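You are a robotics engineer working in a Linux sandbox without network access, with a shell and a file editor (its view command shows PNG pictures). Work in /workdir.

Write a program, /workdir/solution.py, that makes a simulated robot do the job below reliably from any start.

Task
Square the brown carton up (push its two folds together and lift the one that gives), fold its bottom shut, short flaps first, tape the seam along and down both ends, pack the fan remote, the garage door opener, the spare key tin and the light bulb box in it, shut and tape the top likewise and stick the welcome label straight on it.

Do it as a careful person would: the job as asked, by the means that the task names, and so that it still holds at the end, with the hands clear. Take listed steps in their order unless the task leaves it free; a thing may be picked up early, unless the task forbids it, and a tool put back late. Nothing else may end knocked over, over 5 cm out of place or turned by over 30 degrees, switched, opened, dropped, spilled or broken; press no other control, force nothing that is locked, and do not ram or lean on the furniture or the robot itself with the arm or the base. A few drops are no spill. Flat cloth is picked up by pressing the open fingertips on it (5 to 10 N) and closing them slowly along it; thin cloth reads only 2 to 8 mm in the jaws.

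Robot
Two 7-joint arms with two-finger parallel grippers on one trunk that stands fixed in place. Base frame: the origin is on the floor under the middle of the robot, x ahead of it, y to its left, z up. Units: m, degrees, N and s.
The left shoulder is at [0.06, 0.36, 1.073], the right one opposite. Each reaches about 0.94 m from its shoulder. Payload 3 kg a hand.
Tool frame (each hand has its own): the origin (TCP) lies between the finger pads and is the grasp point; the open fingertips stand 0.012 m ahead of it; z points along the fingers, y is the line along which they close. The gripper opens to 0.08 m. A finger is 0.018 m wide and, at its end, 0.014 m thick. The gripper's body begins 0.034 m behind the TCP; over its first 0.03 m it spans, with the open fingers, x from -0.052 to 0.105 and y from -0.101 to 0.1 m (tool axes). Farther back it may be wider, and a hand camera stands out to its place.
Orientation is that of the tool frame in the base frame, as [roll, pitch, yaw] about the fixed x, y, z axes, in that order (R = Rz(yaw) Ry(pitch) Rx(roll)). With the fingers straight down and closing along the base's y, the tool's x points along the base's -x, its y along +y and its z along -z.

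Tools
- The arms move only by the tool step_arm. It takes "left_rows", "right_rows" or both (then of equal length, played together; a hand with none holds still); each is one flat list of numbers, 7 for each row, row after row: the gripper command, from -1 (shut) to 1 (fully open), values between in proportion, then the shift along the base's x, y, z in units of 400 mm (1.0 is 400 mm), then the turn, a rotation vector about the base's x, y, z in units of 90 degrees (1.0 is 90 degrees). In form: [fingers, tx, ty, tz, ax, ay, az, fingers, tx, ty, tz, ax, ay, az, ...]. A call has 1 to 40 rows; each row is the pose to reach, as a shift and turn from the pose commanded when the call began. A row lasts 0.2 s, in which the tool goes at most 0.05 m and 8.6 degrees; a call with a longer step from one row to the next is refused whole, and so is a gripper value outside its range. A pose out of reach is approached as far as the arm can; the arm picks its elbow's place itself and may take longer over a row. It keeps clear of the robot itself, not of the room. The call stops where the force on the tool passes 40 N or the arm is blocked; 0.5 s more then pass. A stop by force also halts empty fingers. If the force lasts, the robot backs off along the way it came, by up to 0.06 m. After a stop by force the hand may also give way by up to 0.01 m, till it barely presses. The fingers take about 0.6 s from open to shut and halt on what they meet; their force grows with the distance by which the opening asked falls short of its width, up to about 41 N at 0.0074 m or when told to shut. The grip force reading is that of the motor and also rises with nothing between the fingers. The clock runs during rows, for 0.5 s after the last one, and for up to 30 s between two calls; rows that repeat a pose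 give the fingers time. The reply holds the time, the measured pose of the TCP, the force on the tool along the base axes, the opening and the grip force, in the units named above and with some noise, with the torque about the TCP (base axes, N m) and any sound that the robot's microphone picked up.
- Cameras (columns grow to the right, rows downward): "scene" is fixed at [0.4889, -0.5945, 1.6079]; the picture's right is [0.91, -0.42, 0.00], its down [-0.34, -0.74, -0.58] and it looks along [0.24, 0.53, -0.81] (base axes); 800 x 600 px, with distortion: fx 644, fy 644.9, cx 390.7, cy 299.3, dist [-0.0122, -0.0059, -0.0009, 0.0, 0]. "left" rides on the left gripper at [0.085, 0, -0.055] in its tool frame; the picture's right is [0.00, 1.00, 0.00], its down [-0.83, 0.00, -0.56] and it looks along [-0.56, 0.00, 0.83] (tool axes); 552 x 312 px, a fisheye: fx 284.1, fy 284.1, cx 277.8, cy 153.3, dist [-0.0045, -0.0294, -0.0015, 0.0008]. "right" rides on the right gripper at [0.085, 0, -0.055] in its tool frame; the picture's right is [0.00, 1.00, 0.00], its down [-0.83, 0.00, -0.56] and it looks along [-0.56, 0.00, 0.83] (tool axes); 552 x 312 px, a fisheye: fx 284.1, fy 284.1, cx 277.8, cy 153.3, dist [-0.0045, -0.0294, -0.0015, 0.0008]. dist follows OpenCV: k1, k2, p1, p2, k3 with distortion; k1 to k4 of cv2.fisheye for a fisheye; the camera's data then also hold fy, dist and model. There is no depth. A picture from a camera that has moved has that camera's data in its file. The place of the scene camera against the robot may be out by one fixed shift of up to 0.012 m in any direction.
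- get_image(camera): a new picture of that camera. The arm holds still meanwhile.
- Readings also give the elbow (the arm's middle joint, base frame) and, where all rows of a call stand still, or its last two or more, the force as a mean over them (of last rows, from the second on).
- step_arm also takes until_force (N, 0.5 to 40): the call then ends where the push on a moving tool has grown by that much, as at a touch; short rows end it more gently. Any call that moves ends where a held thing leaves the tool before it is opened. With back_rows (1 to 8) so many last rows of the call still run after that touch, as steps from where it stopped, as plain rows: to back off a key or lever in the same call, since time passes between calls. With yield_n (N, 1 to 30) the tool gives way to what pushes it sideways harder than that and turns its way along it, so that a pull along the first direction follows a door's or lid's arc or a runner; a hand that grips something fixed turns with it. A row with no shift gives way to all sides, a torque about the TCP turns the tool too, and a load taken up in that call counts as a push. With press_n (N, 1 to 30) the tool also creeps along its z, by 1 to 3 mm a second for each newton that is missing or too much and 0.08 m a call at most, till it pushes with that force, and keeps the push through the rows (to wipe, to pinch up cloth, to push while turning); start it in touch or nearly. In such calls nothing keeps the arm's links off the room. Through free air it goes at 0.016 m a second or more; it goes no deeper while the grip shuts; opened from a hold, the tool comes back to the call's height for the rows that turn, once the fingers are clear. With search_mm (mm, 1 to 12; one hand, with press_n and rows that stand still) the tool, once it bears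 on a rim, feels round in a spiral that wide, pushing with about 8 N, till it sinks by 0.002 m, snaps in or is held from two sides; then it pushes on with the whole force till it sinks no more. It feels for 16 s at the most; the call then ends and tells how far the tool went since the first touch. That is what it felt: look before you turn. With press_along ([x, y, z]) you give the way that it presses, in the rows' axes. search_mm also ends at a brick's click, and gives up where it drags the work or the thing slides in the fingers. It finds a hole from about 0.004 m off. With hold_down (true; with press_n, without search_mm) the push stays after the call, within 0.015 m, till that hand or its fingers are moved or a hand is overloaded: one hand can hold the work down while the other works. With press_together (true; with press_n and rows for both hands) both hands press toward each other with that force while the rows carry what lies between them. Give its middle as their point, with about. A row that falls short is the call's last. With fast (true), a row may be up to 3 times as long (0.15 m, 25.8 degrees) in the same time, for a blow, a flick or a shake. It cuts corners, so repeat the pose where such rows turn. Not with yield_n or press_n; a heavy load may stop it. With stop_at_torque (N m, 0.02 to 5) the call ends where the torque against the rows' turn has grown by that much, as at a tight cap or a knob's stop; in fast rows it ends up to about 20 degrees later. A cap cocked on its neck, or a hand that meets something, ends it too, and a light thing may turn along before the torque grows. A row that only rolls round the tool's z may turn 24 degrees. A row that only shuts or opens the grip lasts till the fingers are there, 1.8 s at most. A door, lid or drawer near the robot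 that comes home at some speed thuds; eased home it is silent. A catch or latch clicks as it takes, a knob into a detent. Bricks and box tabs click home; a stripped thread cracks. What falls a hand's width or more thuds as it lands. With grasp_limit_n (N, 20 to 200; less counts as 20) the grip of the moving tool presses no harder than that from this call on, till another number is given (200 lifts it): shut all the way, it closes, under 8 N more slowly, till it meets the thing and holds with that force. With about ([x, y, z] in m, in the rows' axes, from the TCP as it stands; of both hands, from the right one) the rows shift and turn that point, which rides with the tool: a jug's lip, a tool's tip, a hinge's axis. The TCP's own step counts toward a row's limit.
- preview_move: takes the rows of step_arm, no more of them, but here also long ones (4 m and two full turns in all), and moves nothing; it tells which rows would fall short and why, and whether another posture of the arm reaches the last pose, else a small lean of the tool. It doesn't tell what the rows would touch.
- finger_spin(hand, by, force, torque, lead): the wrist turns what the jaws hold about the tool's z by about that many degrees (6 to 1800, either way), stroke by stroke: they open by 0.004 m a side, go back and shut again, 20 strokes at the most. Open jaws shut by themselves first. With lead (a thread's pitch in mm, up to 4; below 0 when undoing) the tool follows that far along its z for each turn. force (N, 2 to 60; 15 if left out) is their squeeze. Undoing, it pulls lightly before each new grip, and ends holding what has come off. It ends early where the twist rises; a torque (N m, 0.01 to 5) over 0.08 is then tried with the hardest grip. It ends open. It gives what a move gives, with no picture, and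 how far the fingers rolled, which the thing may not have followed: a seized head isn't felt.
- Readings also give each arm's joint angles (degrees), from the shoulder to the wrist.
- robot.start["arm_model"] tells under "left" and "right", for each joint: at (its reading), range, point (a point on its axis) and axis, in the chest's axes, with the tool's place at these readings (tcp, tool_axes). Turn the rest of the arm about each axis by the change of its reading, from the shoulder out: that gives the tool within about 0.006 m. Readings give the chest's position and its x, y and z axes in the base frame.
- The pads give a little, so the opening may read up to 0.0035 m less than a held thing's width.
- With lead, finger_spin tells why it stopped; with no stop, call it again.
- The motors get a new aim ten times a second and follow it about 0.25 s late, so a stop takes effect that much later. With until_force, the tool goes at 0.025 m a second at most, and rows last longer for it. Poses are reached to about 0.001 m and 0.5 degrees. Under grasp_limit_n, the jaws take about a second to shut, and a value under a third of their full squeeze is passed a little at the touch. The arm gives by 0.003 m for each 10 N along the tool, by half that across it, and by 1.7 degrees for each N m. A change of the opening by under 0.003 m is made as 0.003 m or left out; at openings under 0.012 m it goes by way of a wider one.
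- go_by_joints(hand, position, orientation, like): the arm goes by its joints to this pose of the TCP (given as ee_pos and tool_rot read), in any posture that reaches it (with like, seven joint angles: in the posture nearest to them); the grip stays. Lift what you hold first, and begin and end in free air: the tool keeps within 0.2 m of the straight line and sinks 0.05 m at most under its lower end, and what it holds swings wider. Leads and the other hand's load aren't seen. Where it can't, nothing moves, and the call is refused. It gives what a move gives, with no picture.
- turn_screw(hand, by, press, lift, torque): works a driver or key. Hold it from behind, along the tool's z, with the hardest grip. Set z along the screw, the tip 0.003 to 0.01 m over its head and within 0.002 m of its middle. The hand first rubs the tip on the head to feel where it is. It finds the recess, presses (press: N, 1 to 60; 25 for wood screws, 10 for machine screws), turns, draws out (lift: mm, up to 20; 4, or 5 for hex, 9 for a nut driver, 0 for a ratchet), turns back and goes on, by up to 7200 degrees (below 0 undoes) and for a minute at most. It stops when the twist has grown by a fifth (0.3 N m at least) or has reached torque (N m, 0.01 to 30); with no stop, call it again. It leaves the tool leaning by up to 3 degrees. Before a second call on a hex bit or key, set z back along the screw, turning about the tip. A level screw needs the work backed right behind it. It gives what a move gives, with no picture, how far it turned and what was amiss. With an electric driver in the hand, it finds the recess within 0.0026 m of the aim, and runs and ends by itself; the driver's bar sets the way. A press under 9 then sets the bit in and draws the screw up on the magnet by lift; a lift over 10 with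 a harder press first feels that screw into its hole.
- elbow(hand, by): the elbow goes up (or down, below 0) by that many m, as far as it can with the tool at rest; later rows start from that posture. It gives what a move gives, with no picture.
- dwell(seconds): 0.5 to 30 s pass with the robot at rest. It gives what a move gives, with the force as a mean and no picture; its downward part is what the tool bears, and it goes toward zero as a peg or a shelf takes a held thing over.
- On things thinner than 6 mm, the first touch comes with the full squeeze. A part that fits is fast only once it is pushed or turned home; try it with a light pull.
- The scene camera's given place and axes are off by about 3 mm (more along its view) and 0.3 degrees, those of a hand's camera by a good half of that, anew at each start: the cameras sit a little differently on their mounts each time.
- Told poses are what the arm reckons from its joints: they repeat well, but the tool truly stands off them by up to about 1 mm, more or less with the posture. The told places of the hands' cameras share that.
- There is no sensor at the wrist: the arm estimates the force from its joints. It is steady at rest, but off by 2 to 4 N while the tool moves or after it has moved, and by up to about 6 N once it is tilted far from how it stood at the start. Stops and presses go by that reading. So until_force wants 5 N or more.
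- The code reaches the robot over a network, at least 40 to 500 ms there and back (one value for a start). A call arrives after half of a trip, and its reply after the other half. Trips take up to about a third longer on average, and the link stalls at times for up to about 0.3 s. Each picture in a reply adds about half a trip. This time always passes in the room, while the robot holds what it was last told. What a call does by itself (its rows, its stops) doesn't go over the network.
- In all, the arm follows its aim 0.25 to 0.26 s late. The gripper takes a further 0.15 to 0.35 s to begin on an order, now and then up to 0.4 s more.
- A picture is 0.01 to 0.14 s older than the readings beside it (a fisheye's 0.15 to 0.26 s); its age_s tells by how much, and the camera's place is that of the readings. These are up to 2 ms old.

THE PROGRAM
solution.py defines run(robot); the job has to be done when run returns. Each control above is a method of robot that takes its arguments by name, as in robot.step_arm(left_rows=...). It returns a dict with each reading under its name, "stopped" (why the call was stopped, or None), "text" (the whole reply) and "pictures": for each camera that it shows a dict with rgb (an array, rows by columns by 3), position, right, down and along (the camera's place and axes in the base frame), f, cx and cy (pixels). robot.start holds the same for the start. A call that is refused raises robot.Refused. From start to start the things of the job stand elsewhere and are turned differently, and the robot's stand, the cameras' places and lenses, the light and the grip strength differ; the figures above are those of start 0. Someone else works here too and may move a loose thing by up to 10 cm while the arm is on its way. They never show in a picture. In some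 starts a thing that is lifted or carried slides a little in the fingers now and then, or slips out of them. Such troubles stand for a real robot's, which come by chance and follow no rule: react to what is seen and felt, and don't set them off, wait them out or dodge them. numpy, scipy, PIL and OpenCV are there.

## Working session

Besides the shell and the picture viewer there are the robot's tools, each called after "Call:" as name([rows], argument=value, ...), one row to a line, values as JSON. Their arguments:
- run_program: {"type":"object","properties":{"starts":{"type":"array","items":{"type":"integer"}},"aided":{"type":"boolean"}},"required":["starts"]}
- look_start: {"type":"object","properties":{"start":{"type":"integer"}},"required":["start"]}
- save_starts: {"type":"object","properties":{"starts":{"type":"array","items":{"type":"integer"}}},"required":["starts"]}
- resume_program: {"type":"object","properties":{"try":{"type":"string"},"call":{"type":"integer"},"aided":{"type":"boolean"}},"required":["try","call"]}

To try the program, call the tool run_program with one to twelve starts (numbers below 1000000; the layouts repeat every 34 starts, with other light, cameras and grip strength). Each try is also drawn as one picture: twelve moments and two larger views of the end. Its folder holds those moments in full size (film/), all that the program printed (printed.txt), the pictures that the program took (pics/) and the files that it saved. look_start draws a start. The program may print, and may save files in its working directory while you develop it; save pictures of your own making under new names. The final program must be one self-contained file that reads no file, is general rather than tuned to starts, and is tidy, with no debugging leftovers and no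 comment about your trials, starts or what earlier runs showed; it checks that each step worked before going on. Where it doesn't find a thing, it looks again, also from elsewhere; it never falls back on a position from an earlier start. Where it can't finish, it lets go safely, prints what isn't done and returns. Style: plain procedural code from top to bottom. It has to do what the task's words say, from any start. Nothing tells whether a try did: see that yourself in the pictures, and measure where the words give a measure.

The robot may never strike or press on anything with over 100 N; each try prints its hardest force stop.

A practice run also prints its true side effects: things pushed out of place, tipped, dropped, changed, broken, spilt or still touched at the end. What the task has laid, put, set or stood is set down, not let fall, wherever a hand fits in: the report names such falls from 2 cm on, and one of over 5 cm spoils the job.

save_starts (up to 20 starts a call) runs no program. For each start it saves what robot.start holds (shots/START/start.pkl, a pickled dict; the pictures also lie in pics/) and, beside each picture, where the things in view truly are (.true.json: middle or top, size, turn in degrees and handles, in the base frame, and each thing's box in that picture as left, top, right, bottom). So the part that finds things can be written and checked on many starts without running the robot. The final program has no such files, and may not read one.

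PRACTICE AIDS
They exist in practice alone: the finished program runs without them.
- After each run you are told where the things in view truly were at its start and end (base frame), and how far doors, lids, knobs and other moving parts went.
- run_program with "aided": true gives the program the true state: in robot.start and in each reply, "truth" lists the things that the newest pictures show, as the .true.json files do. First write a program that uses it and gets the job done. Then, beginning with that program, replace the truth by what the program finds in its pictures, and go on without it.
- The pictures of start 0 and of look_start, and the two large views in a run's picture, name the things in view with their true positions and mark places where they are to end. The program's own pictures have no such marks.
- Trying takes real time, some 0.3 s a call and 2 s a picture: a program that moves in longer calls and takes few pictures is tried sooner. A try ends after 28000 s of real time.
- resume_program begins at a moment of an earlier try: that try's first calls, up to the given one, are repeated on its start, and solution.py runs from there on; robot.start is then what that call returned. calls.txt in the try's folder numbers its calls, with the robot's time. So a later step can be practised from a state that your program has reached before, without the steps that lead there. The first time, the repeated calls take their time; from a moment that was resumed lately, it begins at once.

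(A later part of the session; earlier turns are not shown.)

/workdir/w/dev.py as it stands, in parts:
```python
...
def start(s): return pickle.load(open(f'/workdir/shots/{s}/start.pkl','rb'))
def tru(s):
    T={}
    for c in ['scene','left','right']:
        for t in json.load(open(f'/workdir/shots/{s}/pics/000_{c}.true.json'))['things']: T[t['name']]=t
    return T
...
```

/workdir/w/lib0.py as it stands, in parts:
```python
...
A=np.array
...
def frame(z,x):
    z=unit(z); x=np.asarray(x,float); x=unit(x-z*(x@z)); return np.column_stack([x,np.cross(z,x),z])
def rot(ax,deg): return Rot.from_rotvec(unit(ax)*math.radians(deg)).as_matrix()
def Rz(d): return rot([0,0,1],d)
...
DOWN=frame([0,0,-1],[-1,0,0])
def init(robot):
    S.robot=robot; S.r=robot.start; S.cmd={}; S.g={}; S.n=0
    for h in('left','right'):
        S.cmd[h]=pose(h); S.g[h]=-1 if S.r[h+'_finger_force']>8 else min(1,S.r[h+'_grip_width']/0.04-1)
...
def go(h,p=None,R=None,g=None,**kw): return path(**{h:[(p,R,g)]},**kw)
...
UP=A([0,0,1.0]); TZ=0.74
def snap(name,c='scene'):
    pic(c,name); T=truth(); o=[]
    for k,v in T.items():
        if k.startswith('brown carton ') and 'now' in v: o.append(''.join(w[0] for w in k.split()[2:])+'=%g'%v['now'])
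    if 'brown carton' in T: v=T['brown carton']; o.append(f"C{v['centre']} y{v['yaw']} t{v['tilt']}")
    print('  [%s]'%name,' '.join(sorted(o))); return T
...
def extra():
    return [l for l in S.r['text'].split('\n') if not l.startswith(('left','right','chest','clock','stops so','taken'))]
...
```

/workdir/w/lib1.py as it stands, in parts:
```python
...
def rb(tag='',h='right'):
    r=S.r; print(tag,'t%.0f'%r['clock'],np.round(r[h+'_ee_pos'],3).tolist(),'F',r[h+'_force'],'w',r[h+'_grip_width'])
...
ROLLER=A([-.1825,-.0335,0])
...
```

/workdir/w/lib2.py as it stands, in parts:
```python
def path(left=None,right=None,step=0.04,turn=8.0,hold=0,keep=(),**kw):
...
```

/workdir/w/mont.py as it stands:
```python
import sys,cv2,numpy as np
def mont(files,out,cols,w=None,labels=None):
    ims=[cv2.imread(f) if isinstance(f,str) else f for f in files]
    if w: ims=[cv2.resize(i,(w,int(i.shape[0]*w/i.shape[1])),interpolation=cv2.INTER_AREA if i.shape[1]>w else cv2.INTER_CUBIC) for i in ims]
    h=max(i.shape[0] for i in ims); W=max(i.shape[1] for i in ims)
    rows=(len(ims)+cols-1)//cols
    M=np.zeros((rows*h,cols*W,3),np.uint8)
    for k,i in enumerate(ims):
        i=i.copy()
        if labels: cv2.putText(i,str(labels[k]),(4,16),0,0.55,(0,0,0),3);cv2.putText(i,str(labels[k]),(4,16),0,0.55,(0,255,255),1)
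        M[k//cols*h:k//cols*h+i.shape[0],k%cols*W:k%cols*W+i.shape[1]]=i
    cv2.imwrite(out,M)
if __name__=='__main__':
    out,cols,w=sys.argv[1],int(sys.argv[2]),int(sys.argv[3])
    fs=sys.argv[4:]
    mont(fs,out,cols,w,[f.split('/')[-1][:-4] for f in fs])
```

View /workdir/w/t.png

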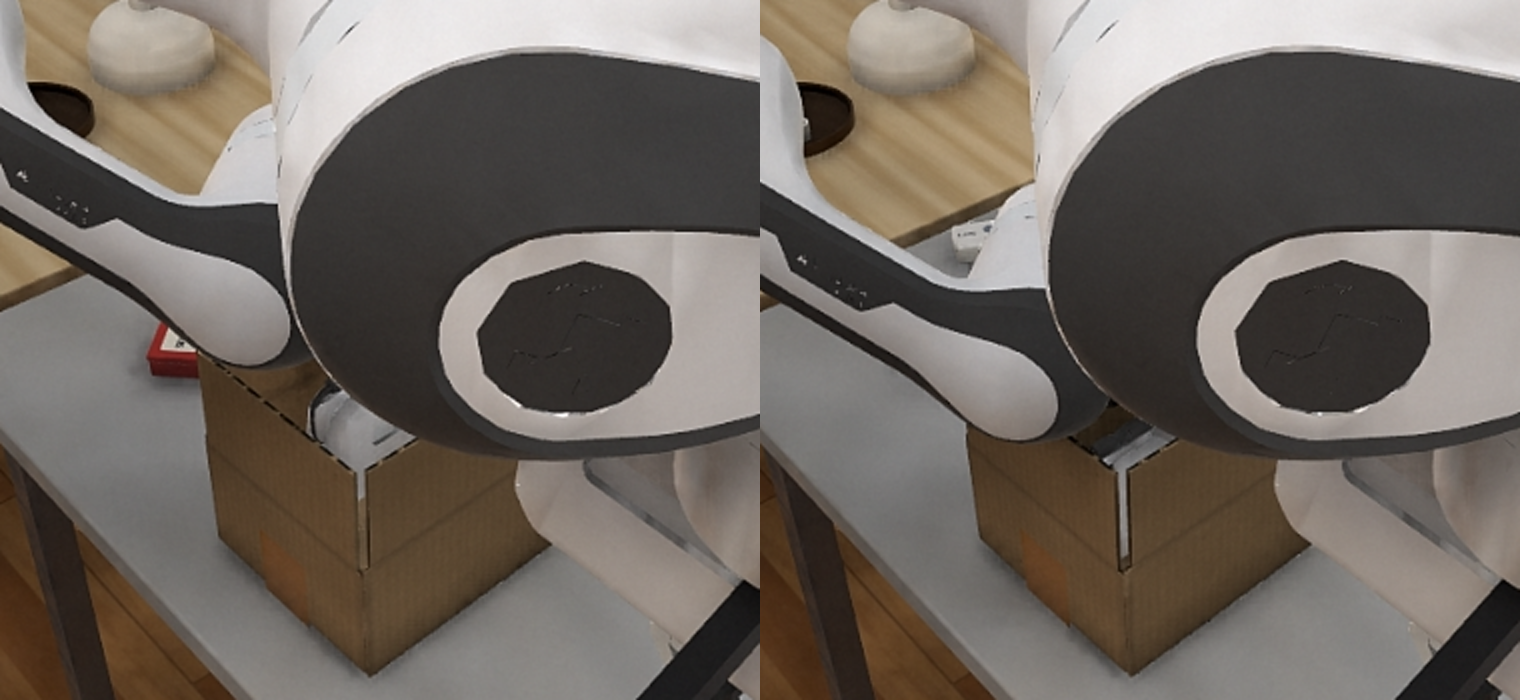

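```bash
cd /workdir
cat > w/e1.py <<'E'
def pick(c,yaw,z):
    R=Rz(yaw)@DOWN; c=A([*c,z])
    go('left',c+UP*0.15,R,1.0); go('left',c,step=0.02); go('left',g=-1); rb('pick','left'); go('left',[c[0],c[1],1.0])
def run(robot):
    init(robot)
    C=A([0.600,-0.197,0]); e=Rz(1)@[1,0,0]; m=np.cross(UP,e)
    path(left=[([0.6,0.0,1.03],None,None),([0.55,0.1,1.05],DOWN,None)],right=[([0.6,-0.4,1.03],None,None),([0.4,-0.6,1.1],DOWN,None)])
    R=frame(-UP,m); T=C-m*0.029
    for c,yaw,zp,z,dx in(([0.478,0.138],42,0.757,0.812,0),([0.593,0.082],43,0.757,0.85,0.0),([0.723,0.176],-26,0.757,0.895,-0.05)):
        pick(c,yaw,zp)
        go('left',T+e*dx+UP*0.96,R); go('left',T+e*dx+UP*z,step=0.015); rb(z,'left'); go('left',g=1,hold=3); print(extra()); go('left',T+e*dx+UP*0.96,step=0.02); Tr=snap('d%d'%(z*1000),'left')
        print({k:v['centre'] for k,v in Tr.items() if 'carton' not in k})
E
cat w/lib0.py w/lib1.py w/lib2.py w/e1.py > solution.py
```

```text
(no output)
```

Call:
resume_program(try="runs/040_start19", call=214, aided=true)

```text
start 19: the program ran to its end; ended at 401 s after 28 calls; force stops 0; side effects: ho remote was dropped, not set down; ho keys was dropped, not set down; fan remote was let fall 13 cm into its place; spare key tin was let fall 9 cm into its place; picture: runs/043_start19/film.png
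truly, at the start (base frame, m): brown carton middle [0.634, -0.133, 0.742], turned -83.0 degrees; fan remote middle [0.723, 0.176, 0.75], turned -26.0 degrees; brown carton inside top [0.59, -0.139, 0.823], turned -83.0 degrees; garage door opener middle [0.478, 0.138, 0.75], turned 42.0 degrees; spare key tin middle [0.593, 0.082, 0.752], turned 43.0 degrees; light bulb box middle [0.679, 0.067, 0.759], turned -82.0 degrees; welcome label middle [0.821, 0.051, 0.815], turned -100.0 degrees; globe bulb middle [0.53, 0.438, 0.772], turned -90.0 degrees; brown carton back bottom flap middle [0.564, -0.304, 0.751], turned to 0.0 degrees (shut 90.0, open 0.0); brown carton back wall middle [0.654, -0.292, 0.751], turned to 178.0 degrees (shut 90.0, open 0.0); brown carton right bottom flap middle [0.571, -0.333, 0.745], turned to -0.0 degrees (shut 90.0, open 0.0); brown carton right wall middle [0.658, -0.322, 0.745], turned to 2.0 degrees (shut 90.0, open 0.0); finial nut middle [0.53, 0.482, 0.774], turned -90.0 degrees; brown carton back top flap middle [0.745, -0.28, 0.751], turned to 0.0 degrees (shut 90.0, open 0.0); center post middle [0.53, 0.525, 0.791], turned -90.0 degrees; brown carton right top flap middle [0.745, -0.311, 0.745], turned to -0.0 degrees (shut 90.0, open 0.0)
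truly, at the end (base frame, m): brown carton middle [0.6, -0.283, 0.792], turned 179.0 degrees; fan remote middle [0.546, -0.225, 0.757], turned -92.0 degrees; brown carton inside top [0.601, -0.201, 0.748], turned 179.0 degrees; garage door opener middle [0.601, -0.156, 0.754], turned -91.0 degrees; spare key tin middle [0.6, -0.235, 0.757], turned -82.0 degrees; light bulb box middle [0.681, 0.067, 0.759], turned -80.0 degrees; welcome label middle [0.821, 0.051, 0.815], turned -100.0 degrees; brown carton right top flap middle [0.488, -0.2, 0.88], turned to -1.4 degrees (shut 90.0, open 0.0); brown carton front top flap middle [0.6, -0.284, 0.884], turned to -1.4 degrees (shut 90.0, open 0.0); brown carton back top flap middle [0.602, -0.118, 0.884], turned to -1.4 degrees (shut 90.0, open 0.0); brown carton right wall middle [0.489, -0.199, 0.792], turned to 89.9 degrees (shut 90.0, open 0.0); brown carton left top flap middle [0.713, -0.202, 0.88], turned to 0.0 degrees (shut 90.0, open 0.0); brown carton back wall middle [0.602, -0.119, 0.792], turned to 90.1 degrees (shut 90.0, open 0.0); brown carton right bottom flap middle [0.53, -0.2, 0.746], turned to 89.8 degrees (shut 90.0, open 0.0); brown carton front bottom flap middle [0.6, -0.242, 0.742], turned to 90.0 degrees (shut 90.0, open 0.0); brown carton back bottom flap middle [0.601, -0.16, 0.742], turned to 90.1 degrees (shut 90.0, open 0.0)
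truly, parts that move: brown carton back bottom flap turns from 90 (shut) to 0 (open) degrees: 0 at the start, 0 to 90.2 on the way, 90.1 at the end; brown carton back wall turns from 90 (shut) to 0 (open) degrees: 178 at the start, 90 to 178 on the way, 90.1 at the end; brown carton right bottom flap turns from 90 (shut) to 0 (open) degrees: -0 at the start, -0 to 89.9 on the way, 89.8 at the end; brown carton right wall turns from 90 (shut) to 0 (open) degrees: 2 at the start, 2 to 90 on the way, 89.9 at the end; brown carton back top flap turns from 90 (shut) to 0 (open) degrees: 0 at the start, -1.5 to 0.7 on the way, -1.4 at the end; brown carton right top flap turns from 90 (shut) to 0 (open) degrees: -0 at the start, -3.3 to 0.7 on the way, -1.4 at the end; brown carton front top flap turns from 90 (shut) to 0 (open) degrees: 0 at the start, -2 to 0 on the way, -1.4 at the end; brown carton left top flap turns from 90 (shut) to 0 (open) degrees: 0 at the start, 0 to 0 on the way, 0 at the end
pick t350 [0.478, 0.138, 0.758] F [0.5, 0.3, 1.7] w 0.0442
0.812 t359 [0.6, -0.226, 0.812] F [-0.1, -0.6, -0.6] w 0.0442
[]
  [d812] C[0.601, -0.279, 0.792] y-179.0 t90 bbf=90.2 btf=-1 bw=90.1 fbf=90 ftf=-0.5 lbf=89.9 ltf=0 lw=89.9 rbf=89.9 rtf=0.7 rw=89.9
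{'garage door opener': [0.601, -0.225, 0.754], 'light bulb box': [0.681, 0.067, 0.759], 'welcome label': [0.821, 0.051, 0.815]}
pick t372 [0.593, 0.082, 0.758] F [-1.7, -0.7, 0.7] w 0.0497
0.85 t380 [0.6, -0.226, 0.849] F [0.5, -1.3, -1.3] w 0.0497
[]
  [d850] C[0.608, -0.279, 0.792] y178.0 t90 bbf=90.2 btf=-1.5 bw=90.1 fbf=90 ftf=-1.4 ltf=0 lw=89.9 rbf=89.9 rtf=-0.6 rw=89.9
{'garage door opener': [0.613, -0.152, 0.754], 'spare key tin': [0.609, -0.232, 0.757], 'light bulb box': [0.681, 0.067, 0.759], 'welcome label': [0.821, 0.051, 0.815]}
pick t391 [0.723, 0.176, 0.758] F [0.1, -0.4, -0.5] w 0.0395
0.895 t398 [0.55, -0.227, 0.896] F [-0.9, 0.0, -0.7] w 0.0395
[]
  [d895] C[0.6, -0.283, 0.792] y179.0 t90 bbf=90.1 btf=-1.4 bw=90.1 fbf=90 ftf=-1.4 ltf=0 rbf=89.8 rtf=-1.4 rw=89.9
{'fan remote': [0.546, -0.225, 0.757], 'garage door opener': [0.601, -0.156, 0.754], 'spare key tin': [0.6, -0.235, 0.757], 'light bulb box': [0.681, 0.067, 0.759], 'welcome label': [0.821, 0.051, 0.815]}
```

```bash
cd /workdir
cat > w/k2.py <<'E'
exec(open('/workdir/w/dev.py').read())
import matplotlib
E
python - <<'E'
exec(open('/workdir/w/dev.py').read())
W=400;H=300
im=np.full((6*H,6*W//1,3),255,np.uint8)
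def rect(c,size,yaw):
    Q=Rz(yaw); return A([A(c)+Q@[sx*size[0]/2,sy*size[1]/2,0] for sx,sy in((1,1),(1,-1),(-1,-1),(-1,1))])
for s in range(34):
    T=tru(s); o=A([(s%6)*W,(s//6)*H])
    px=lambda P:(o+np.stack([(0.4-A(P)[...,1])*330,(1.1-A(P)[...,0])*330+20],-1)).astype(np.int32)
    for y in np.arange(-.7,.41,.1): cv2.line(im,px([0.35,y]).tolist(),px([1.05,y]).tolist(),(150,150,255) if abs(y)<.01 else (225,225,225),1)
    for x in np.arange(.4,1.01,.1): cv2.line(im,px([x,-.75]).tolist(),px([x,.4]).tolist(),(150,150,255) if abs(x-.6)<.01 else (225,225,225),1)
    ymin=9
    for k,col in(('fan remote',(160,160,160)),('garage door opener',(0,0,0)),('spare key tin',(0,0,220)),('light bulb box',(0,200,220)),('welcome label',(200,80,0)),('label feeder',(120,0,0)),('red tape gun',(0,100,255)),('carton leaflet',(0,160,0))):
        if k in T:
            v=T[k]; r=rect(v['centre'],v['size'],v['yaw']); cv2.polylines(im,[px(r)],True,col,2)
    v=T['brown carton']; c=A(v['centre'])+Rz(v['yaw'])@[.08,0,0]; cv2.polylines(im,[px(rect(c,(.38,.26),v['yaw']))],True,(40,90,140),2)
    cv2.putText(im,str(s),(o+[5,30]).tolist(),0,0.9,(0,0,0),2)
cv2.imwrite('/workdir/w/t.png',cv2.resize(im,None,fx=.8,fy=.8,interpolation=cv2.INTER_AREA))
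E
```

```text
Traceback (most recent call last):
  File "<stdin>", line 1, in <module>
  File "<string>", line 5, in <module>
ModuleNotFoundError: No module named 'mont'
```

View /workdir/w/t.png

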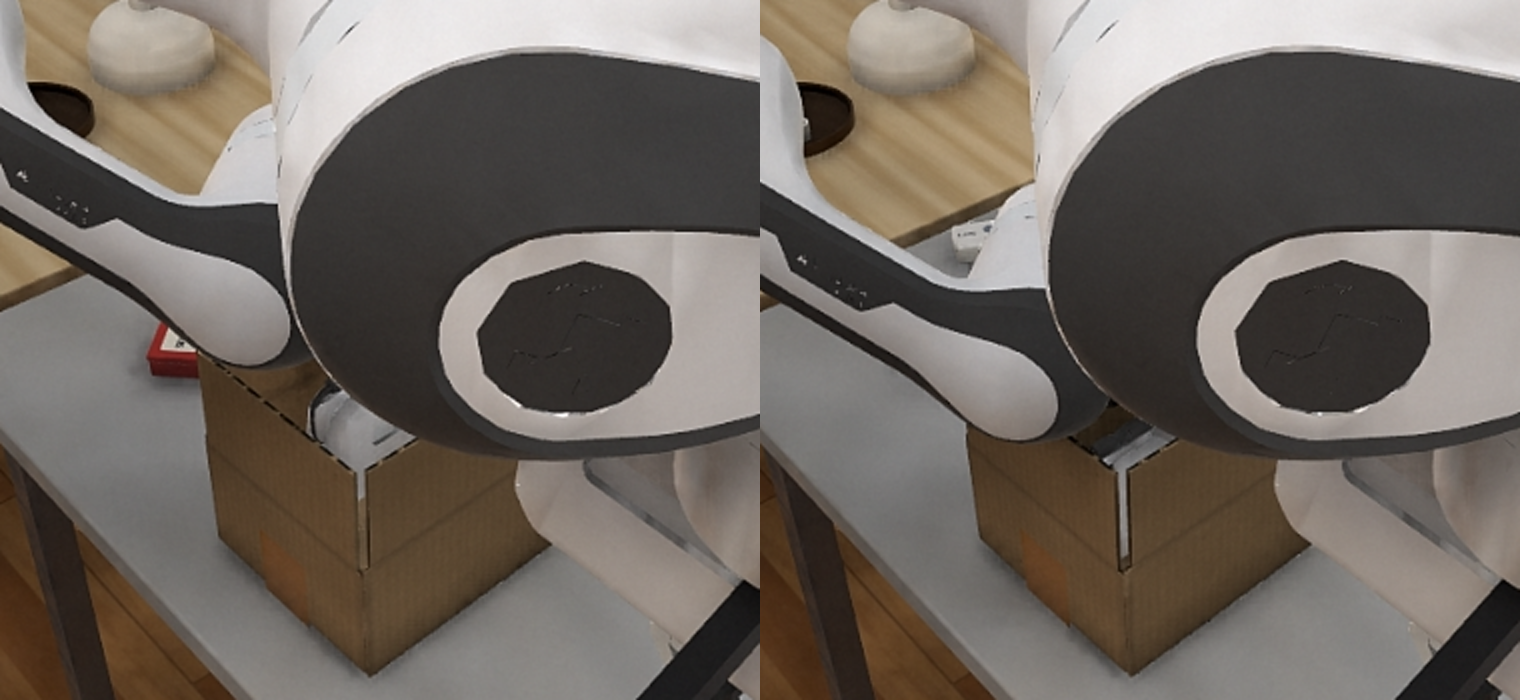

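```bash
cd /workdir; sed -i '1s/.*/import os,sys; sys.path.insert(0,"\/workdir\/w")/' w/dev.py; rm -f w/t.png; cat > w/k2.py <<'E'
exec(open('/workdir/w/dev.py').read())
W=400;H=300
im=np.full((6*H,6*W//1,3),255,np.uint8)
def rect(c,size,yaw):
    Q=Rz(yaw); return A([A(c)+Q@[sx*size[0]/2,sy*size[1]/2,0] for sx,sy in((1,1),(1,-1),(-1,-1),(-1,1))])
for s in range(34):
    T=tru(s); o=A([(s%6)*W,(s//6)*H])
    px=lambda P:(o+np.stack([(0.4-A(P)[...,1])*330,(1.1-A(P)[...,0])*330+20],-1)).astype(np.int32)
    for y in np.arange(-.7,.41,.1): cv2.line(im,px([0.35,y]).tolist(),px([1.05,y]).tolist(),(150,150,255) if abs(y)<.01 else (225,225,225),1)
    for x in np.arange(.4,1.01,.1): cv2.line(im,px([x,-.75]).tolist(),px([x,.4]).tolist(),(150,150,255) if abs(x-.6)<.01 else (225,225,225),1)
    for k,col in(('fan remote',(160,160,160)),('garage door opener',(0,0,0)),('spare key tin',(0,0,220)),('light bulb box',(0,200,220)),('welcome label',(200,80,0)),('label feeder',(120,0,0)),('red tape gun',(0,100,255)),('carton leaflet',(0,160,0))):
        if k in T:
            v=T[k]; r=rect(v['centre'],v['size'],v['yaw']); cv2.polylines(im,[px(r)],True,col,2)
    v=T['brown carton']; c=A(v['centre'])+Rz(v['yaw'])@[.08,0,0]; cv2.polylines(im,[px(rect(c,(.38,.26),v['yaw']))],True,(40,90,140),2)
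    cv2.putText(im,str(s),(o+[5,30]).tolist(),0,0.9,(0,0,0),2)
cv2.imwrite('/workdir/w/t.png',cv2.resize(im,None,fx=.8,fy=.8,interpolation=cv2.INTER_AREA))
E
python w/k2.py
```

```text
Traceback (most recent call last):
  File "/workdir/w/k2.py", line 14, in <module>
    v=T['brown carton']; c=A(v['centre'])+Rz(v['yaw'])@[.08,0,0]; cv2.polylines(im,[px(rect(c,(.38,.26),v['yaw']))],True,(40,90,140),2)
      ~^^^^^^^^^^^^^^^^
KeyError: 'brown carton'
```

View /workdir/w/t.png

```text
The path /workdir/w/t.png does not exist. Please provide a valid path.
```

```bash
cd /workdir; python - <<'E'
import re
s=open('w/k2.py').read()
s=s.replace("v=T['brown carton']; c=A(v['centre'])+Rz(v['yaw'])@[.08,0,0]; cv2","v=flat(s); c=v['centre']; cv2")
open('w/k2.py','w').write(s)
open('w/dev.py','a').write('''
def flat(s):
    """true centre and yaw of the flat carton"""
    T=tru(s)
    if 'brown carton' in T:
        v=T['brown carton']; return dict(centre=A(v['centre'])+Rz(v['yaw'])@[.08,0,0],yaw=v['yaw'])
    v=T['brown carton back wall']; a=-A(v['axis']); yaw=math.degrees(math.atan2(a[1],a[0]))-90
    return dict(centre=A(v['centre'])-Rz(yaw)@[.08,0,0],yaw=yaw)
''')
E
python w/k2.py
```

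```text
(no output)
```

View /workdir/w/t.png

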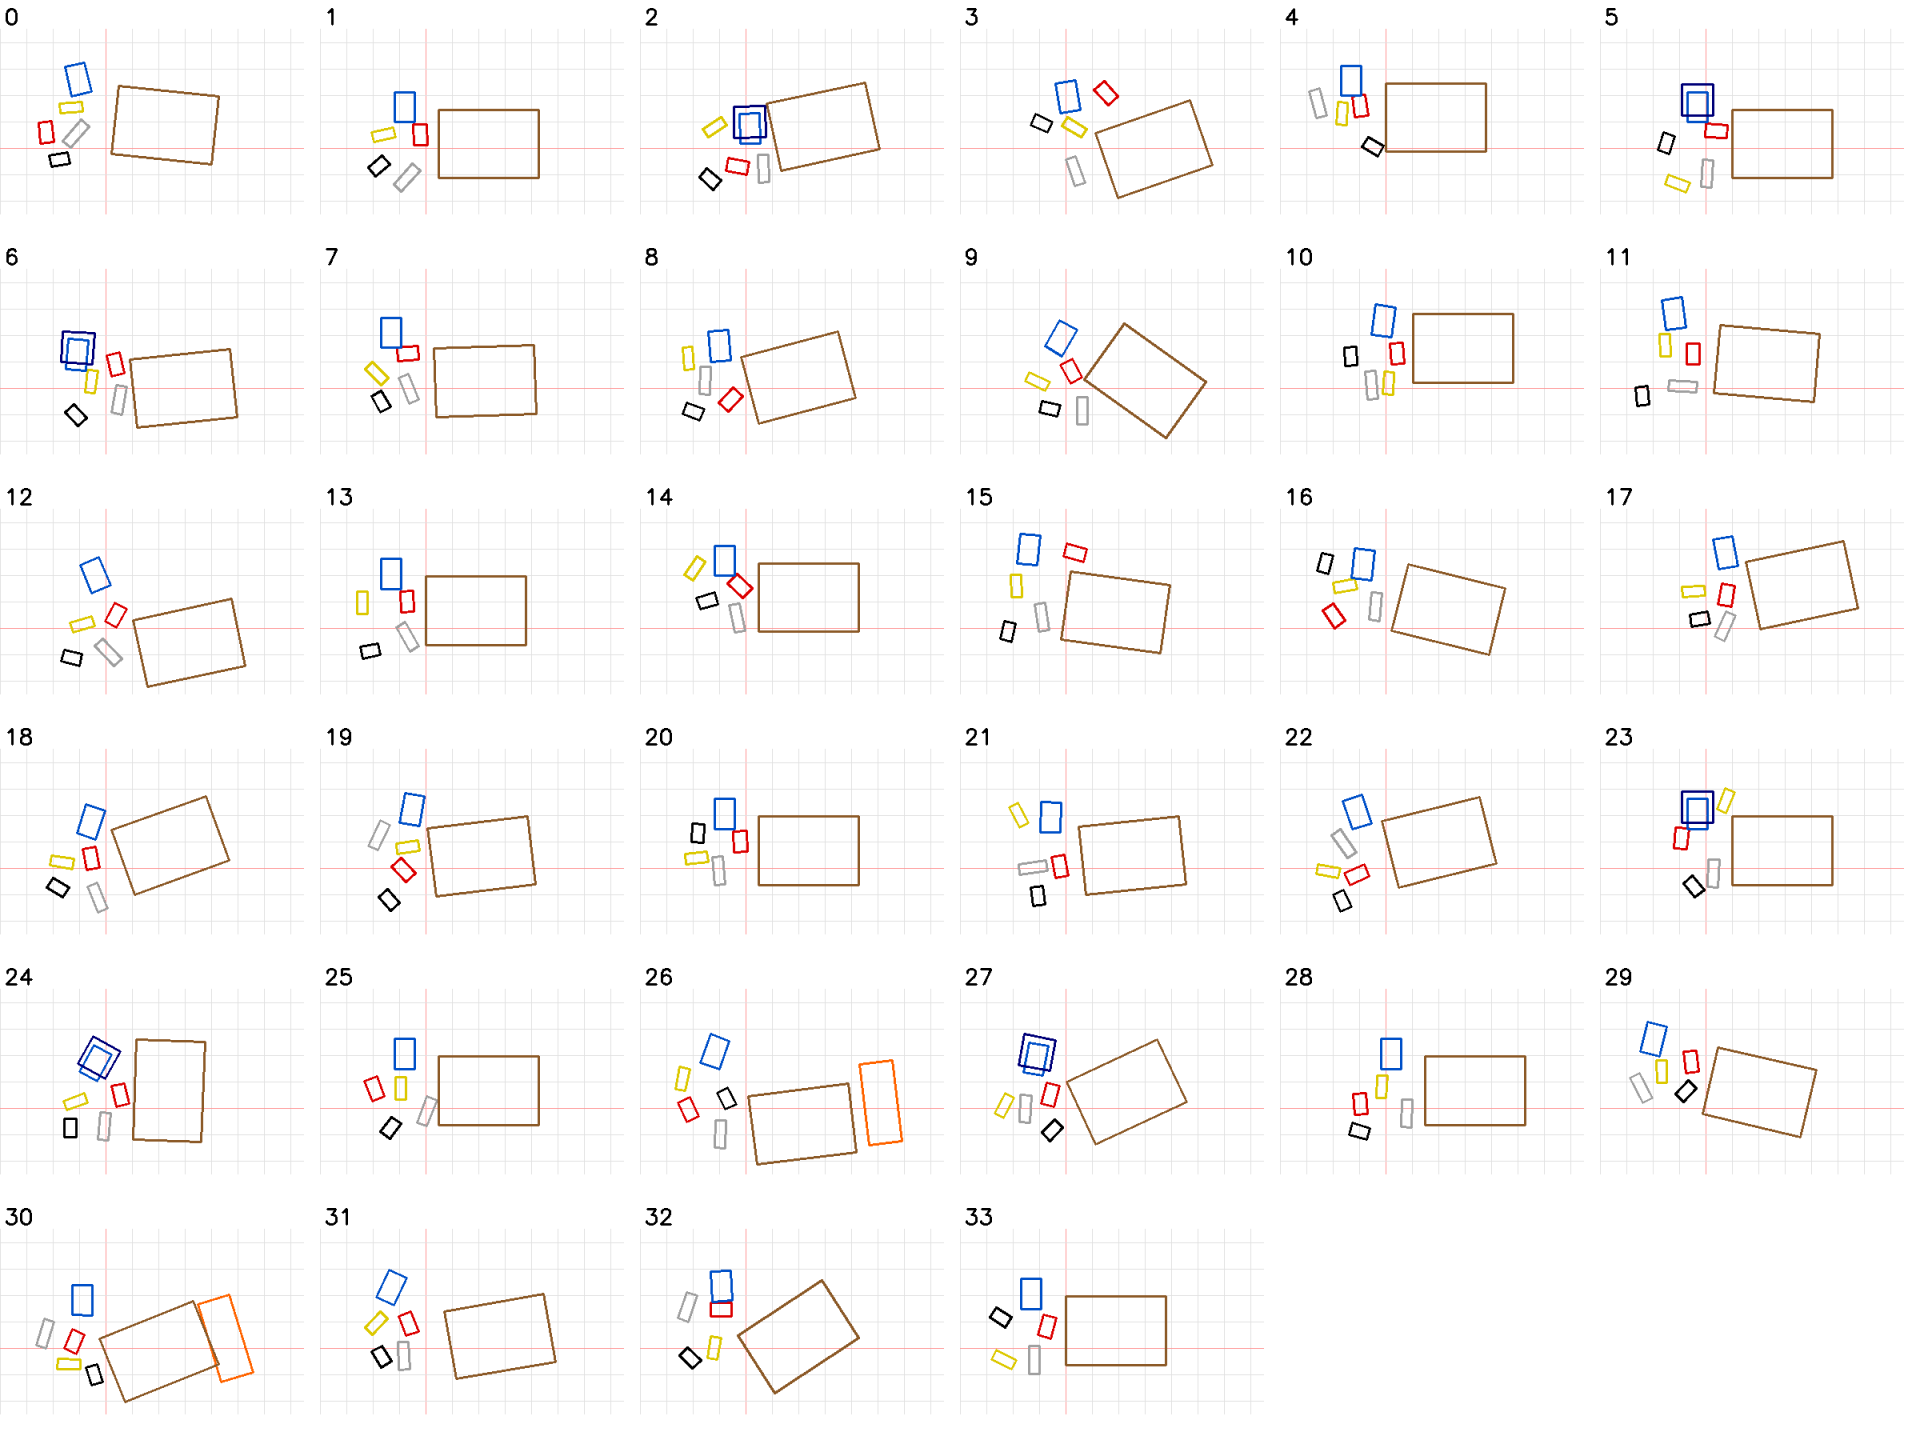

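```bash
cd /workdir; for r in 008 009 010 011; do echo "== $r"; awk '/^def run/,0' runs/${r}_start19/solution.py | cut -c1-260; cut -c1-260 runs/${r}_start19/printed.txt | tail -22; tail -1 runs/${r}_start19/calls.txt; done 2>&1 | head -120
```

```text
== 008
def run(robot):
    init(robot)
    c=A([0.635,-0.122,TZ]); yw=math.radians(-83)
    e=A([math.cos(yw),math.sin(yw),0]); a=np.cross(UP,e)
    arc=lambda t:0.16*(e*math.cos(math.radians(t))+UP*math.sin(math.radians(t)))
    p0=S.cmd['right'][0]-arc(7.4)
    pl=S.cmd['left'][0]
    def P(t): return p0+arc(t)+e*np.interp(t,[7.4,30],[0,0.012])
    for t0,t1 in((7.4,20),(20,40),(40,55),(55,70),(70,85),(85,100)):
        path(right=[(P(t),None,None) for t in np.linspace(t0,t1,6)[1:]]); brief(t1); snap(f's{t1}')
    p=S.cmd['right'][0]
    go('right',p+e*0.02,step=0.005); brief(); snap('t1')
    go('right',p+e*0.05,step=0.005); brief(); snap('t2')
    go('right',p+e*0.05+UP*0.08,step=0.01); brief(); snap('t3')
20 t38 |l [0.62, -0.008, 0.753] F[-0.8, 10.4, 2.3] w0.04 |r [0.667, -0.393, 0.804] F[-1.1, -10.0, 2.1] w0.04
  [s20] C[0.635, -0.126, 0.742] y-83.0 t0 bbf=0 btf=0 bw=158.9 fbf=0 ftf=0 lbf=0 ltf=0 lw=21.1 rbf=-0 rtf=-0 rw=21.1
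40 t40 |l [0.619, -0.01, 0.753] F[-0.2, 4.7, -1.1] w0.04 |r [0.664, -0.369, 0.853] F[-1.2, -8.4, 0.7] w0.04
  [s40] C[0.635, -0.129, 0.742] y-83.0 t0 bbf=0 bw=138.8 ftf=0 lbf=0 ltf=0 lw=41.2 rbf=-0 rtf=-0 rw=41.2
55 t41 |l [0.62, -0.009, 0.756] F[-2.4, 11.3, 5.8] w0.04 |r [0.66, -0.341, 0.88] F[2.2, -12.7, -1.6] w0.04
  [s55] C[0.635, -0.131, 0.742] y-83.0 t0 bbf=0 btf=0 bw=124.2 fbf=0 ftf=0 lbf=0 ltf=0 lw=55.9 rbf=-0 rtf=-0 rw=55.9
70 t43 |l [0.624, -0.004, 0.762] F[-3.9, 24.1, 16.7] w0.04 |r [0.656, -0.308, 0.903] F[2.0, -20.2, 6.1] w0.04
  [s70] C[0.64, -0.144, 0.742] y-84.0 t0 bbf=0 btf=0 bw=105.3 fbf=0 lbf=0 ltf=0 lw=74.7 rbf=-0 rtf=-0 rw=74.7
85 t45 |l [0.622, -0.004, 0.753] F[-3.7, 21.6, -0.9] w0.04 |r [0.651, -0.269, 0.91] F[1.5, -23.8, 3.9] w0.04
  [s85] C[0.642, -0.184, 0.743] y-84.0 t1 bbf=0 btf=0 bw=76.2 fbf=0.1 ftf=0.1 lbf=0 ltf=0 lw=103.8 rbf=-0 rtf=-0 rw=103.8
   stopped: stopped in row 5 (right hand): the force on the tool passed its limit at 41 N (the readings are from after the stop); the commanded pose is now the measured one
100 t46 |l [0.623, 0.002, 0.756] F[-0.5, 3.8, 2.9] w0.04 |r [0.65, -0.254, 0.912] F[-1.7, -3.3, 1.1] w0.04
  [s100] C[0.642, -0.176, 0.742] y-84.0 t0 bbf=0 btf=0 bw=74.5 fbf=0.1 ftf=0.1 lbf=0 ltf=0 lw=105.5 rbf=-0 rtf=-0 rw=105.5
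 t48 |l [0.623, 0.002, 0.753] F[-0.7, -0.3, 1.8] w0.04 |r [0.652, -0.271, 0.914] F[-3.0, 1.8, 8.8] w0.04
  [t1] C[0.642, -0.177, 0.742] y-84.0 t0 bbf=0 btf=0 bw=81.2 fbf=0.1 ftf=0.1 lbf=0 ltf=0 lw=98.8 rbf=-0 rtf=-0 rw=98.8
 t50 |l [0.623, 0.002, 0.753] F[-0.6, -0.3, 1.7] w0.04 |r [0.656, -0.301, 0.916] F[-5.8, 1.1, 12.3] w0.04
  [t2] C[0.642, -0.177, 0.742] y-84.0 t0 bbf=0 btf=0 bw=92.4 fbf=0.1 ftf=0.1 lbf=0 ltf=0 lw=87.6 rbf=-0 rtf=-0 rw=87.6
 t52 |l [0.623, 0.002, 0.753] F[-0.9, -0.5, 1.8] w0.04 |r [0.656, -0.302, 0.99] F[-0.9, 0.5, -2.7] w0.04
  [t3] C[0.639, -0.15, 0.742] y-84.0 t0 bbf=0 btf=0 bw=134.8 fbf=0.1 ftf=0.1 lbf=0 ltf=0 lw=45.2 rbf=-0 rtf=-0 rw=45.2
52 52.5 s get_image
== 009
def run(robot):
    init(robot)
    yw=math.radians(-84)
    e=A([math.cos(yw),math.sin(yw),0]); a=np.cross(UP,e)
    arc=lambda t:0.16*(e*math.cos(math.radians(t))+UP*math.sin(math.radians(t)))
    p0=S.cmd['right'][0]-arc(87.6)-UP*0.003
    pl=S.cmd['left'][0]
    path(left=[(pl-e*0.01+UP*0.02,None,None),(pl-e*0.02+UP*0.25,None,None),([0.5,0.25,1.05],DOWN,None)]); brief()
    snap('s0')
    for t0,t1 in((87.6,110),(110,130),(130,145)):
        path(right=[(p0+arc(t),None,None) for t in np.linspace(t0,t1,6)[1:]]); brief(t1); snap(f's{t1}')
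    path(right=[(p0+arc(t)+UP*0.03,None,None) for t in np.linspace(145,110,8)]);
    p=S.cmd['right'][0]
    go('right',p+UP*0.08,step=0.01); brief(); snap('t3')
    S.r=robot.dwell(seconds=10); snap('t4')
    S.r=robot.dwell(seconds=30); snap('t5')
 t55 |l [0.501, 0.25, 1.05] F[-0.4, -0.3, 0.5] w0.04 |r [0.656, -0.301, 0.916] F[-4.2, 1.4, 11.0] w0.04
  [s0] C[0.642, -0.177, 0.742] y-84.0 t0 bbf=0 btf=0 bw=92.4 fbf=0.1 ftf=0.1 ltf=0 lw=87.6 rbf=-0 rtf=-0 rw=87.6
110 t57 |l [0.501, 0.25, 1.05] F[-0.4, -0.4, 0.6] w0.04 |r [0.65, -0.238, 0.906] F[-5.9, 3.1, 18.6] w0.04
  [s110] C[0.643, -0.177, 0.742] y-84.0 t0 bbf=0 btf=0 bw=68.8 fbf=0.1 ftf=0.2 ltf=0 lw=111.2 rbf=-0 rtf=-0 rw=111.2
130 t59 |l [0.501, 0.25, 1.05] F[-0.3, -0.3, 0.9] w0.04 |r [0.646, -0.194, 0.872] F[-0.2, -4.3, 4.8] w0.04
  [s130] C[0.644, -0.188, 0.742] y-84.0 t0 bbf=0 btf=0 bw=45 fbf=0.1 ftf=0.2 ltf=0 lw=135 rbf=-0 rtf=-0 rw=135
   stopped: stopped in row 5 (right hand): the force on the tool passed its limit at 52 N (the readings are from after the stop); the commanded pose is now the measured one
145 t60 |l [0.501, 0.25, 1.05] F[1.1, 0.1, 0.4] w0.04 |r [0.648, -0.177, 0.871] F[-2.6, -1.0, 6.2] w0.04
  [s145] C[0.647, -0.171, 0.742] y-84.0 t0 bbf=0 btf=0 bw=45 fbf=0.1 ftf=0.2 ltf=0 lw=135 rbf=-0 rtf=-0 rw=135
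 t65 |l [0.501, 0.25, 1.05] F[-1.1, -0.3, 0.1] w0.04 |r [0.65, -0.242, 1.012] F[-0.9, -1.6, -1.2] w0.04
  [t3] C[0.64, -0.15, 0.742] y-84.0 t0 bbf=0 btf=0 bw=98.2 ftf=0.2 lbf=0 ltf=0 lw=81.8 rbf=-0 rtf=-0 rw=81.8
  [t4] C[0.64, -0.15, 0.742] y-84.0 t0 bbf=0 btf=0 bw=98.2 ftf=0.2 lbf=0 ltf=0 lw=81.8 rbf=-0 rtf=-0 rw=81.8
  [t5] C[0.64, -0.15, 0.742] y-84.0 t0 bbf=0 btf=0 bw=98.2 ftf=0.2 lbf=0 ltf=0 lw=81.8 rbf=-0 rtf=-0 rw=81.8
65 106.7 s get_image
== 010
def run(robot):
    init(robot)
    c=A([0.691,-0.54,0.769]); G=Rz(-2)
    p=c+G@[-0.04,-0.0175,0]; R=G@DOWN
    path(right=[(p+UP*0.2,R,0.4),(p+UP*0.04,R,0.4)]); go('right',p,step=0.01); go('right',g=-1,hold=4); brief()
    go('right',p+UP*0.08,step=0.01,hold=2); brief(); print(S.r['right_moment']); gun('g0')
    go('right',p+UP*0.2,step=0.02)
    z=A([0,1.0,0])
    p1,R1=gunpose([0.72,-0.45,0.82],z,10)
    go('right',p1,R1,step=0.02,turn=6); brief(); show(); gun('g1'); print(S.r['right_joint angles'])
    pl,Rl=aim('left',[0.50,-0.22,1.0],[0.68,-0.45,0.78],[0,0,1])
    go('left',pl+UP*0.1,Rl);go('left',pl,Rl); brief()
    go('right',p1-UP*0.055,step=0.02); pic('left','l0')
    go('right',p1-UP*0.09,step=0.004,until_force=9); brief(); pic('left','l1'); gun('g2')
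    p=S.cmd['right'][0]
    for k in range(4):
        go('right',p+[-0.03*(k+1),0,0],step=0.005); brief(); print(S.r['right_moment'],S.r['text'].count('sound'))
    pic('left','l2'); gun('g3')
    p=S.cmd['right'][0]
    go('right',p+[0,0,0.04],step=0.005); brief(); pic('left','l3'); gun('g4'); print(S.r['text'][-300:])
 t73 |l [0.501, 0.25, 1.05] F[-0.7, 0.1, 0.0] w0.04 |r [0.65, -0.555, 0.769] F[-0.2, 0.6, -1.4] w0.0218
 t76 |l [0.501, 0.25, 1.05] F[-0.5, 0.0, 0.3] w0.04 |r [0.65, -0.556, 0.849] F[0.9, 0.5, -5.5] w0.0218
[-0.19, 0.37, -0.12]
  [g0] C[0.64, -0.15, 0.742] y-84.0 t0 bbf=0 btf=0 bw=98.2 fbf=0.1 lbf=0 lw=81.8 rbf=-0 rtf=-0 rw=81.8
     ([0.691, -0.539, 0.848], -2.0, 0, [[0.597, -0.553, 0.849]]) []
 t82 |l [0.501, 0.25, 1.05] F[0.0, -1.2, -0.7] w0.04 |r [0.721, -0.45, 1.005] F[-2.3, 1.4, -1.7] w0.0218
 t 82.1  | l [0.5012, 0.2503, 1.0495] [179.8, -0.1, -180.0] F[0.0, -1.2, -0.7] w0.04 g0.0 | r [0.721, -0.4499, 1.0053] [89.4, -79.8, -179.7] F[-2.3, 1.4, -1.7] w0.0218 g40.5
  [g1] C[0.64, -0.15, 0.742] y-84.0 t0 bbf=0 btf=0 bw=98.2 lbf=0 rbf=-0 rtf=-0 rw=81.8
     ([0.745, -0.449, 0.968], 1.0, 90, [[0.712, -0.45, 1.057]]) []
Traceback (most recent call last):
  File "solution.py", line 114, in run
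    go('right',p1,R1,step=0.02,turn=6); brief(); show(); gun('g1'); print(S.r['right_joint angles'])
                                                                          ~~~^^^^^^^^^^^^^^^^^^^^^^
KeyError: 'right_joint angles'
69 82.2 s get_image
== 011
def run(robot):
    init(robot)
    z=A([0,1.0,0]); p1,R1=gunpose([0.72,-0.45,0.82],z,10)
    pl,Rl=aim('left',[0.50,-0.22,1.0],[0.68,-0.45,0.78],[0,0,1])
    go('left',pl+UP*0.1,Rl);go('left',pl,Rl); brief()
    go('right',p1-UP*0.055,step=0.02); pic('left','l0')
    go('right',p1-UP*0.09,step=0.004,until_force=9); brief(); pic('left','l1'); gun('g2')
    p=S.cmd['right'][0]
    for k in range(4):
        go('right',p+[-0.03*(k+1),0,0],step=0.005); brief(); print(S.r['right_moment'],S.r['text'].count('sound'))
    pic('left','l2'); gun('g3')
    p=S.cmd['right'][0]
    go('right',p+[0,0,0.04],step=0.005); brief(); pic('left','l3'); gun('g4'); print(S.r['text'][-300:])
```

```bash
cd /workdir
cat > w/k3.py <<'E'
exec(open('/workdir/w/dev.py').read())
st=start(19); L=Arm(st,'left'); Rr=Arm(st,'right')
lean=lambda d,a:-UP*math.cos(math.radians(a))+A(d)*math.sin(math.radians(a))
e=A([1.,0,0]); m=A([0,1.,0]); ROLLER=A([-.1825,-.0335,0])
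def gp(c,T,ang):
    R=frame(np.cross(T,UP),UP)@Rz(-ang); return c-R@ROLLER,R
def tr(nm,arm,L,q):
    q=np.radians(q); Q=[];E=0
    for p,R,*_ in L:
        q,er=arm.ik(A(p,float),R,q,it=150); Q.append(q); E=max(E,er)
    Q=np.degrees(Q); print(f'{nm:22s} err {E*1000:4.0f}',Q[0].round(),Q[-1].round(),'q4',Q[:,3].min().round(),Q[:,3].max().round())
for X,Y in((0.62,-0.24),):
  for rim in(0.922,0.843):
    C=A([X,Y,0]); top=rim+.002; print(X,Y,rim)
    for s,nm in((-m,'left flap'),(m,'right flap')):
        H=C-s*0.0815+UP*rim-e*0.097
        P=[(H+rot(np.cross(UP,s),f)@UP*0.07,rot(np.cross(UP,s),f)@frame(e,UP)) for f in(0,36,72)]
        tr('L '+nm,L,P,[60,35,10,110,-112,85,-45]); tr('R '+nm,Rr,P,[30,-20,-30,160,0,160,0])
    tr('L hold',L,[(C-e*0.05+UP*(top+z),frame(lean(e,45),e)) for z in(.1,0.01)],[60,35,10,90,-60,60,-120])
    for dx,dy,a in((.03,.055,25),(.03,.055,35),(0,.055,30)): tr('L side',L,[(C+e*dx+m*dy+UP*(top+z),frame(lean(-m,a),m)) for z in(.06,0.01)],[40,40,10,80,20,50,-60])
    for a0 in(-10,0,5):
        tr('gun far %d'%a0,Rr,[gp(C+e*.15+UP*(top-.05),-e,a0),gp(C+e*.127+UP*(top-.05),-e,a0),gp(C+e*.127+UP*(top+.01),-e,a0)],[-10,35,10,90,80,90,60])
    tr('gun near',Rr,[gp(C+UP*(top+.01),-e,20),gp(C-e*.12+UP*(top+.01),-e,45),gp(C-e*.13+UP*(top-.055),-e,60),gp(C-e*.16+UP*(top-.055),-e,35)],[-10,35,10,90,80,90,60])
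for X,Y in((.6,-.2),(.6,-.22),(.62,-.2),(.59,-.18)):
    tr('pack %g %g'%(X,Y),L,[(A([X,Y-.029,z]),frame(-UP,m)) for z in(.98,.8)],[43.8, 61.0, 7.1, 46.8, -6.3, 72.4, -39.8])
E
python w/k3.py
```

```text
0.62 -0.24 0.922
L left flap            err    0 [  54.   29.    9.  112. -115.   75.  -37.] [  60.   43.    5.   96. -112.   76. -111.] q4 96.0 112.0
R left flap            err    0 [  61.   -1.  -27.  156. -143.   70.  -15.] [  58.    5.  -31.  160. -152.   75.   68.] q4 156.0 160.0
L right flap           err    0 [  60.   53.   12.   73. -111.   77.  -54.] [  54.   48.   15.   90. -117.   80.   28.] q4 73.0 90.0
R right flap           err    0 [ -63.  -40.   84.  164. -162.   58.   32.] [ -61.  -71.  105.  155. -145.   41.  -19.] q4 155.0 164.0
L hold                 err    0 [ 52.  36.   4.  83. -56.  47. -90.] [ 53.  43.   1.  84. -62.  42. -82.] q4 83.0 84.0
L side                 err    0 [ 35.  44.   6.  71.  19.  50. -61.] [ 35.  48.   7.  72.  20.  46. -63.] q4 71.0 72.0
L side                 err    0 [ 30.  42.  13.  78.  29.  42. -71.] [ 30.  46.  13.  78.  30.  38. -74.] q4 78.0 78.0
L side                 err    0 [ 33.  38.  10.  83.  25.  42. -66.] [ 33.  42.  11.  84.  26.  37. -68.] q4 83.0 84.0
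gun far -10            err    0 [-11.  60.   9.  54.  80.  93.  77.] [-13.  49.   9.  65.  81.  93.  77.] q4 54.0 65.0
gun far 0              err    0 [-13.  51.   9.  69.  81.  93.  61.] [-14.  41.   9.  77.  82.  93.  63.] q4 69.0 77.0
gun far 5              err    0 [-13.  47.   9.  75.  81.  93.  54.] [-14.  38.   9.  82.  82.  94.  56.] q4 75.0 82.0
gun near               err    0 [-19.   9.   8. 123.  82.  97.  28.] [-23. -11.   5. 159.  75. 100.  -5.] q4 123.0 164.0
0.62 -0.24 0.843
L left flap            err    0 [  55.   39.    8.  109. -117.   78.  -31.] [  62.   53.    3.   91. -113.   77. -106.] q4 91.0 109.0
R left flap            err    0 [  60.   16.  -22.  153. -140.   77.   -3.] [  48.   24.  -18.  155. -148.   85.   77.] q4 153.0 156.0
L right flap           err    0 [  60.   62.   11.   68. -113.   78.  -50.] [  54.   58.   15.   85. -119.   82.   32.] q4 68.0 85.0
R right flap           err    0 [  75.   20.  -58.  163. -162.   79.   14.] [  89.   42.  -52.  155. -140.   71.  -46.] q4 155.0 163.0
L hold                 err    0 [ 53.  42.   2.  84. -61.  42. -83.] [ 54.  51.  -1.  81. -66.  38. -76.] q4 81.0 84.0
L side                 err    0 [ 35.  50.   7.  73.  20.  43. -64.] [ 35.  55.   8.  72.  21.  40. -66.] q4 72.0 73.0
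L side                 err    0 [ 29.  49.  14.  78.  30.  35. -75.] [ 29.  54.  15.  77.  30.  32. -78.] q4 77.0 78.0
L side                 err    0 [ 33.  45.  11.  84.  26.  35. -70.] [ 33.  50.  12.  83.  27.  31. -72.] q4 83.0 84.0
gun far -10            err    0 [-11.  68.   8.  50.  80.  93.  72.] [-12.  55.   8.  65.  80.  93.  71.] q4 50.0 65.0
gun far 0              err    0 [-12.  58.   8.  66.  80.  93.  56.] [-13.  47.   9.  77.  81.  93.  57.] q4 66.0 77.0
gun far 5              err    0 [-13.  54.   8.  73.  80.  92.  49.] [-14.  44.   9.  82.  81.  93.  50.] q4 73.0 82.0
gun near               err    0 [-18.  18.   8. 123.  81.  95.  19.] [-21.   5.   5. 157.  74.  95. -17.] q4 123.0 159.0
pack 0.6 -0.2          err    1 [ 46.  66.   5.  27.  -5.  87. -42.] [ 45.  73.   5.  40.  -5.  67. -41.] q4 27.0 40.0
pack 0.6 -0.22         err   13 [ 48.  70.  -0.  20.   0.  88. -42.] [ 48.  81.  -0.  27.   0.  71. -42.] q4 20.0 27.0
pack 0.62 -0.2         err   12 [ 46.  70.  -0.  21.   0.  88. -44.] [ 46.  81.  -0.  27.   0.  72. -44.] q4 21.0 27.0
pack 0.59 -0.18        err    0 [ 43.  51.   8.  54.  -6.  75. -41.] [ 43.  64.   7.  58.  -7.  58. -40.] q4 54.0 58.0
```

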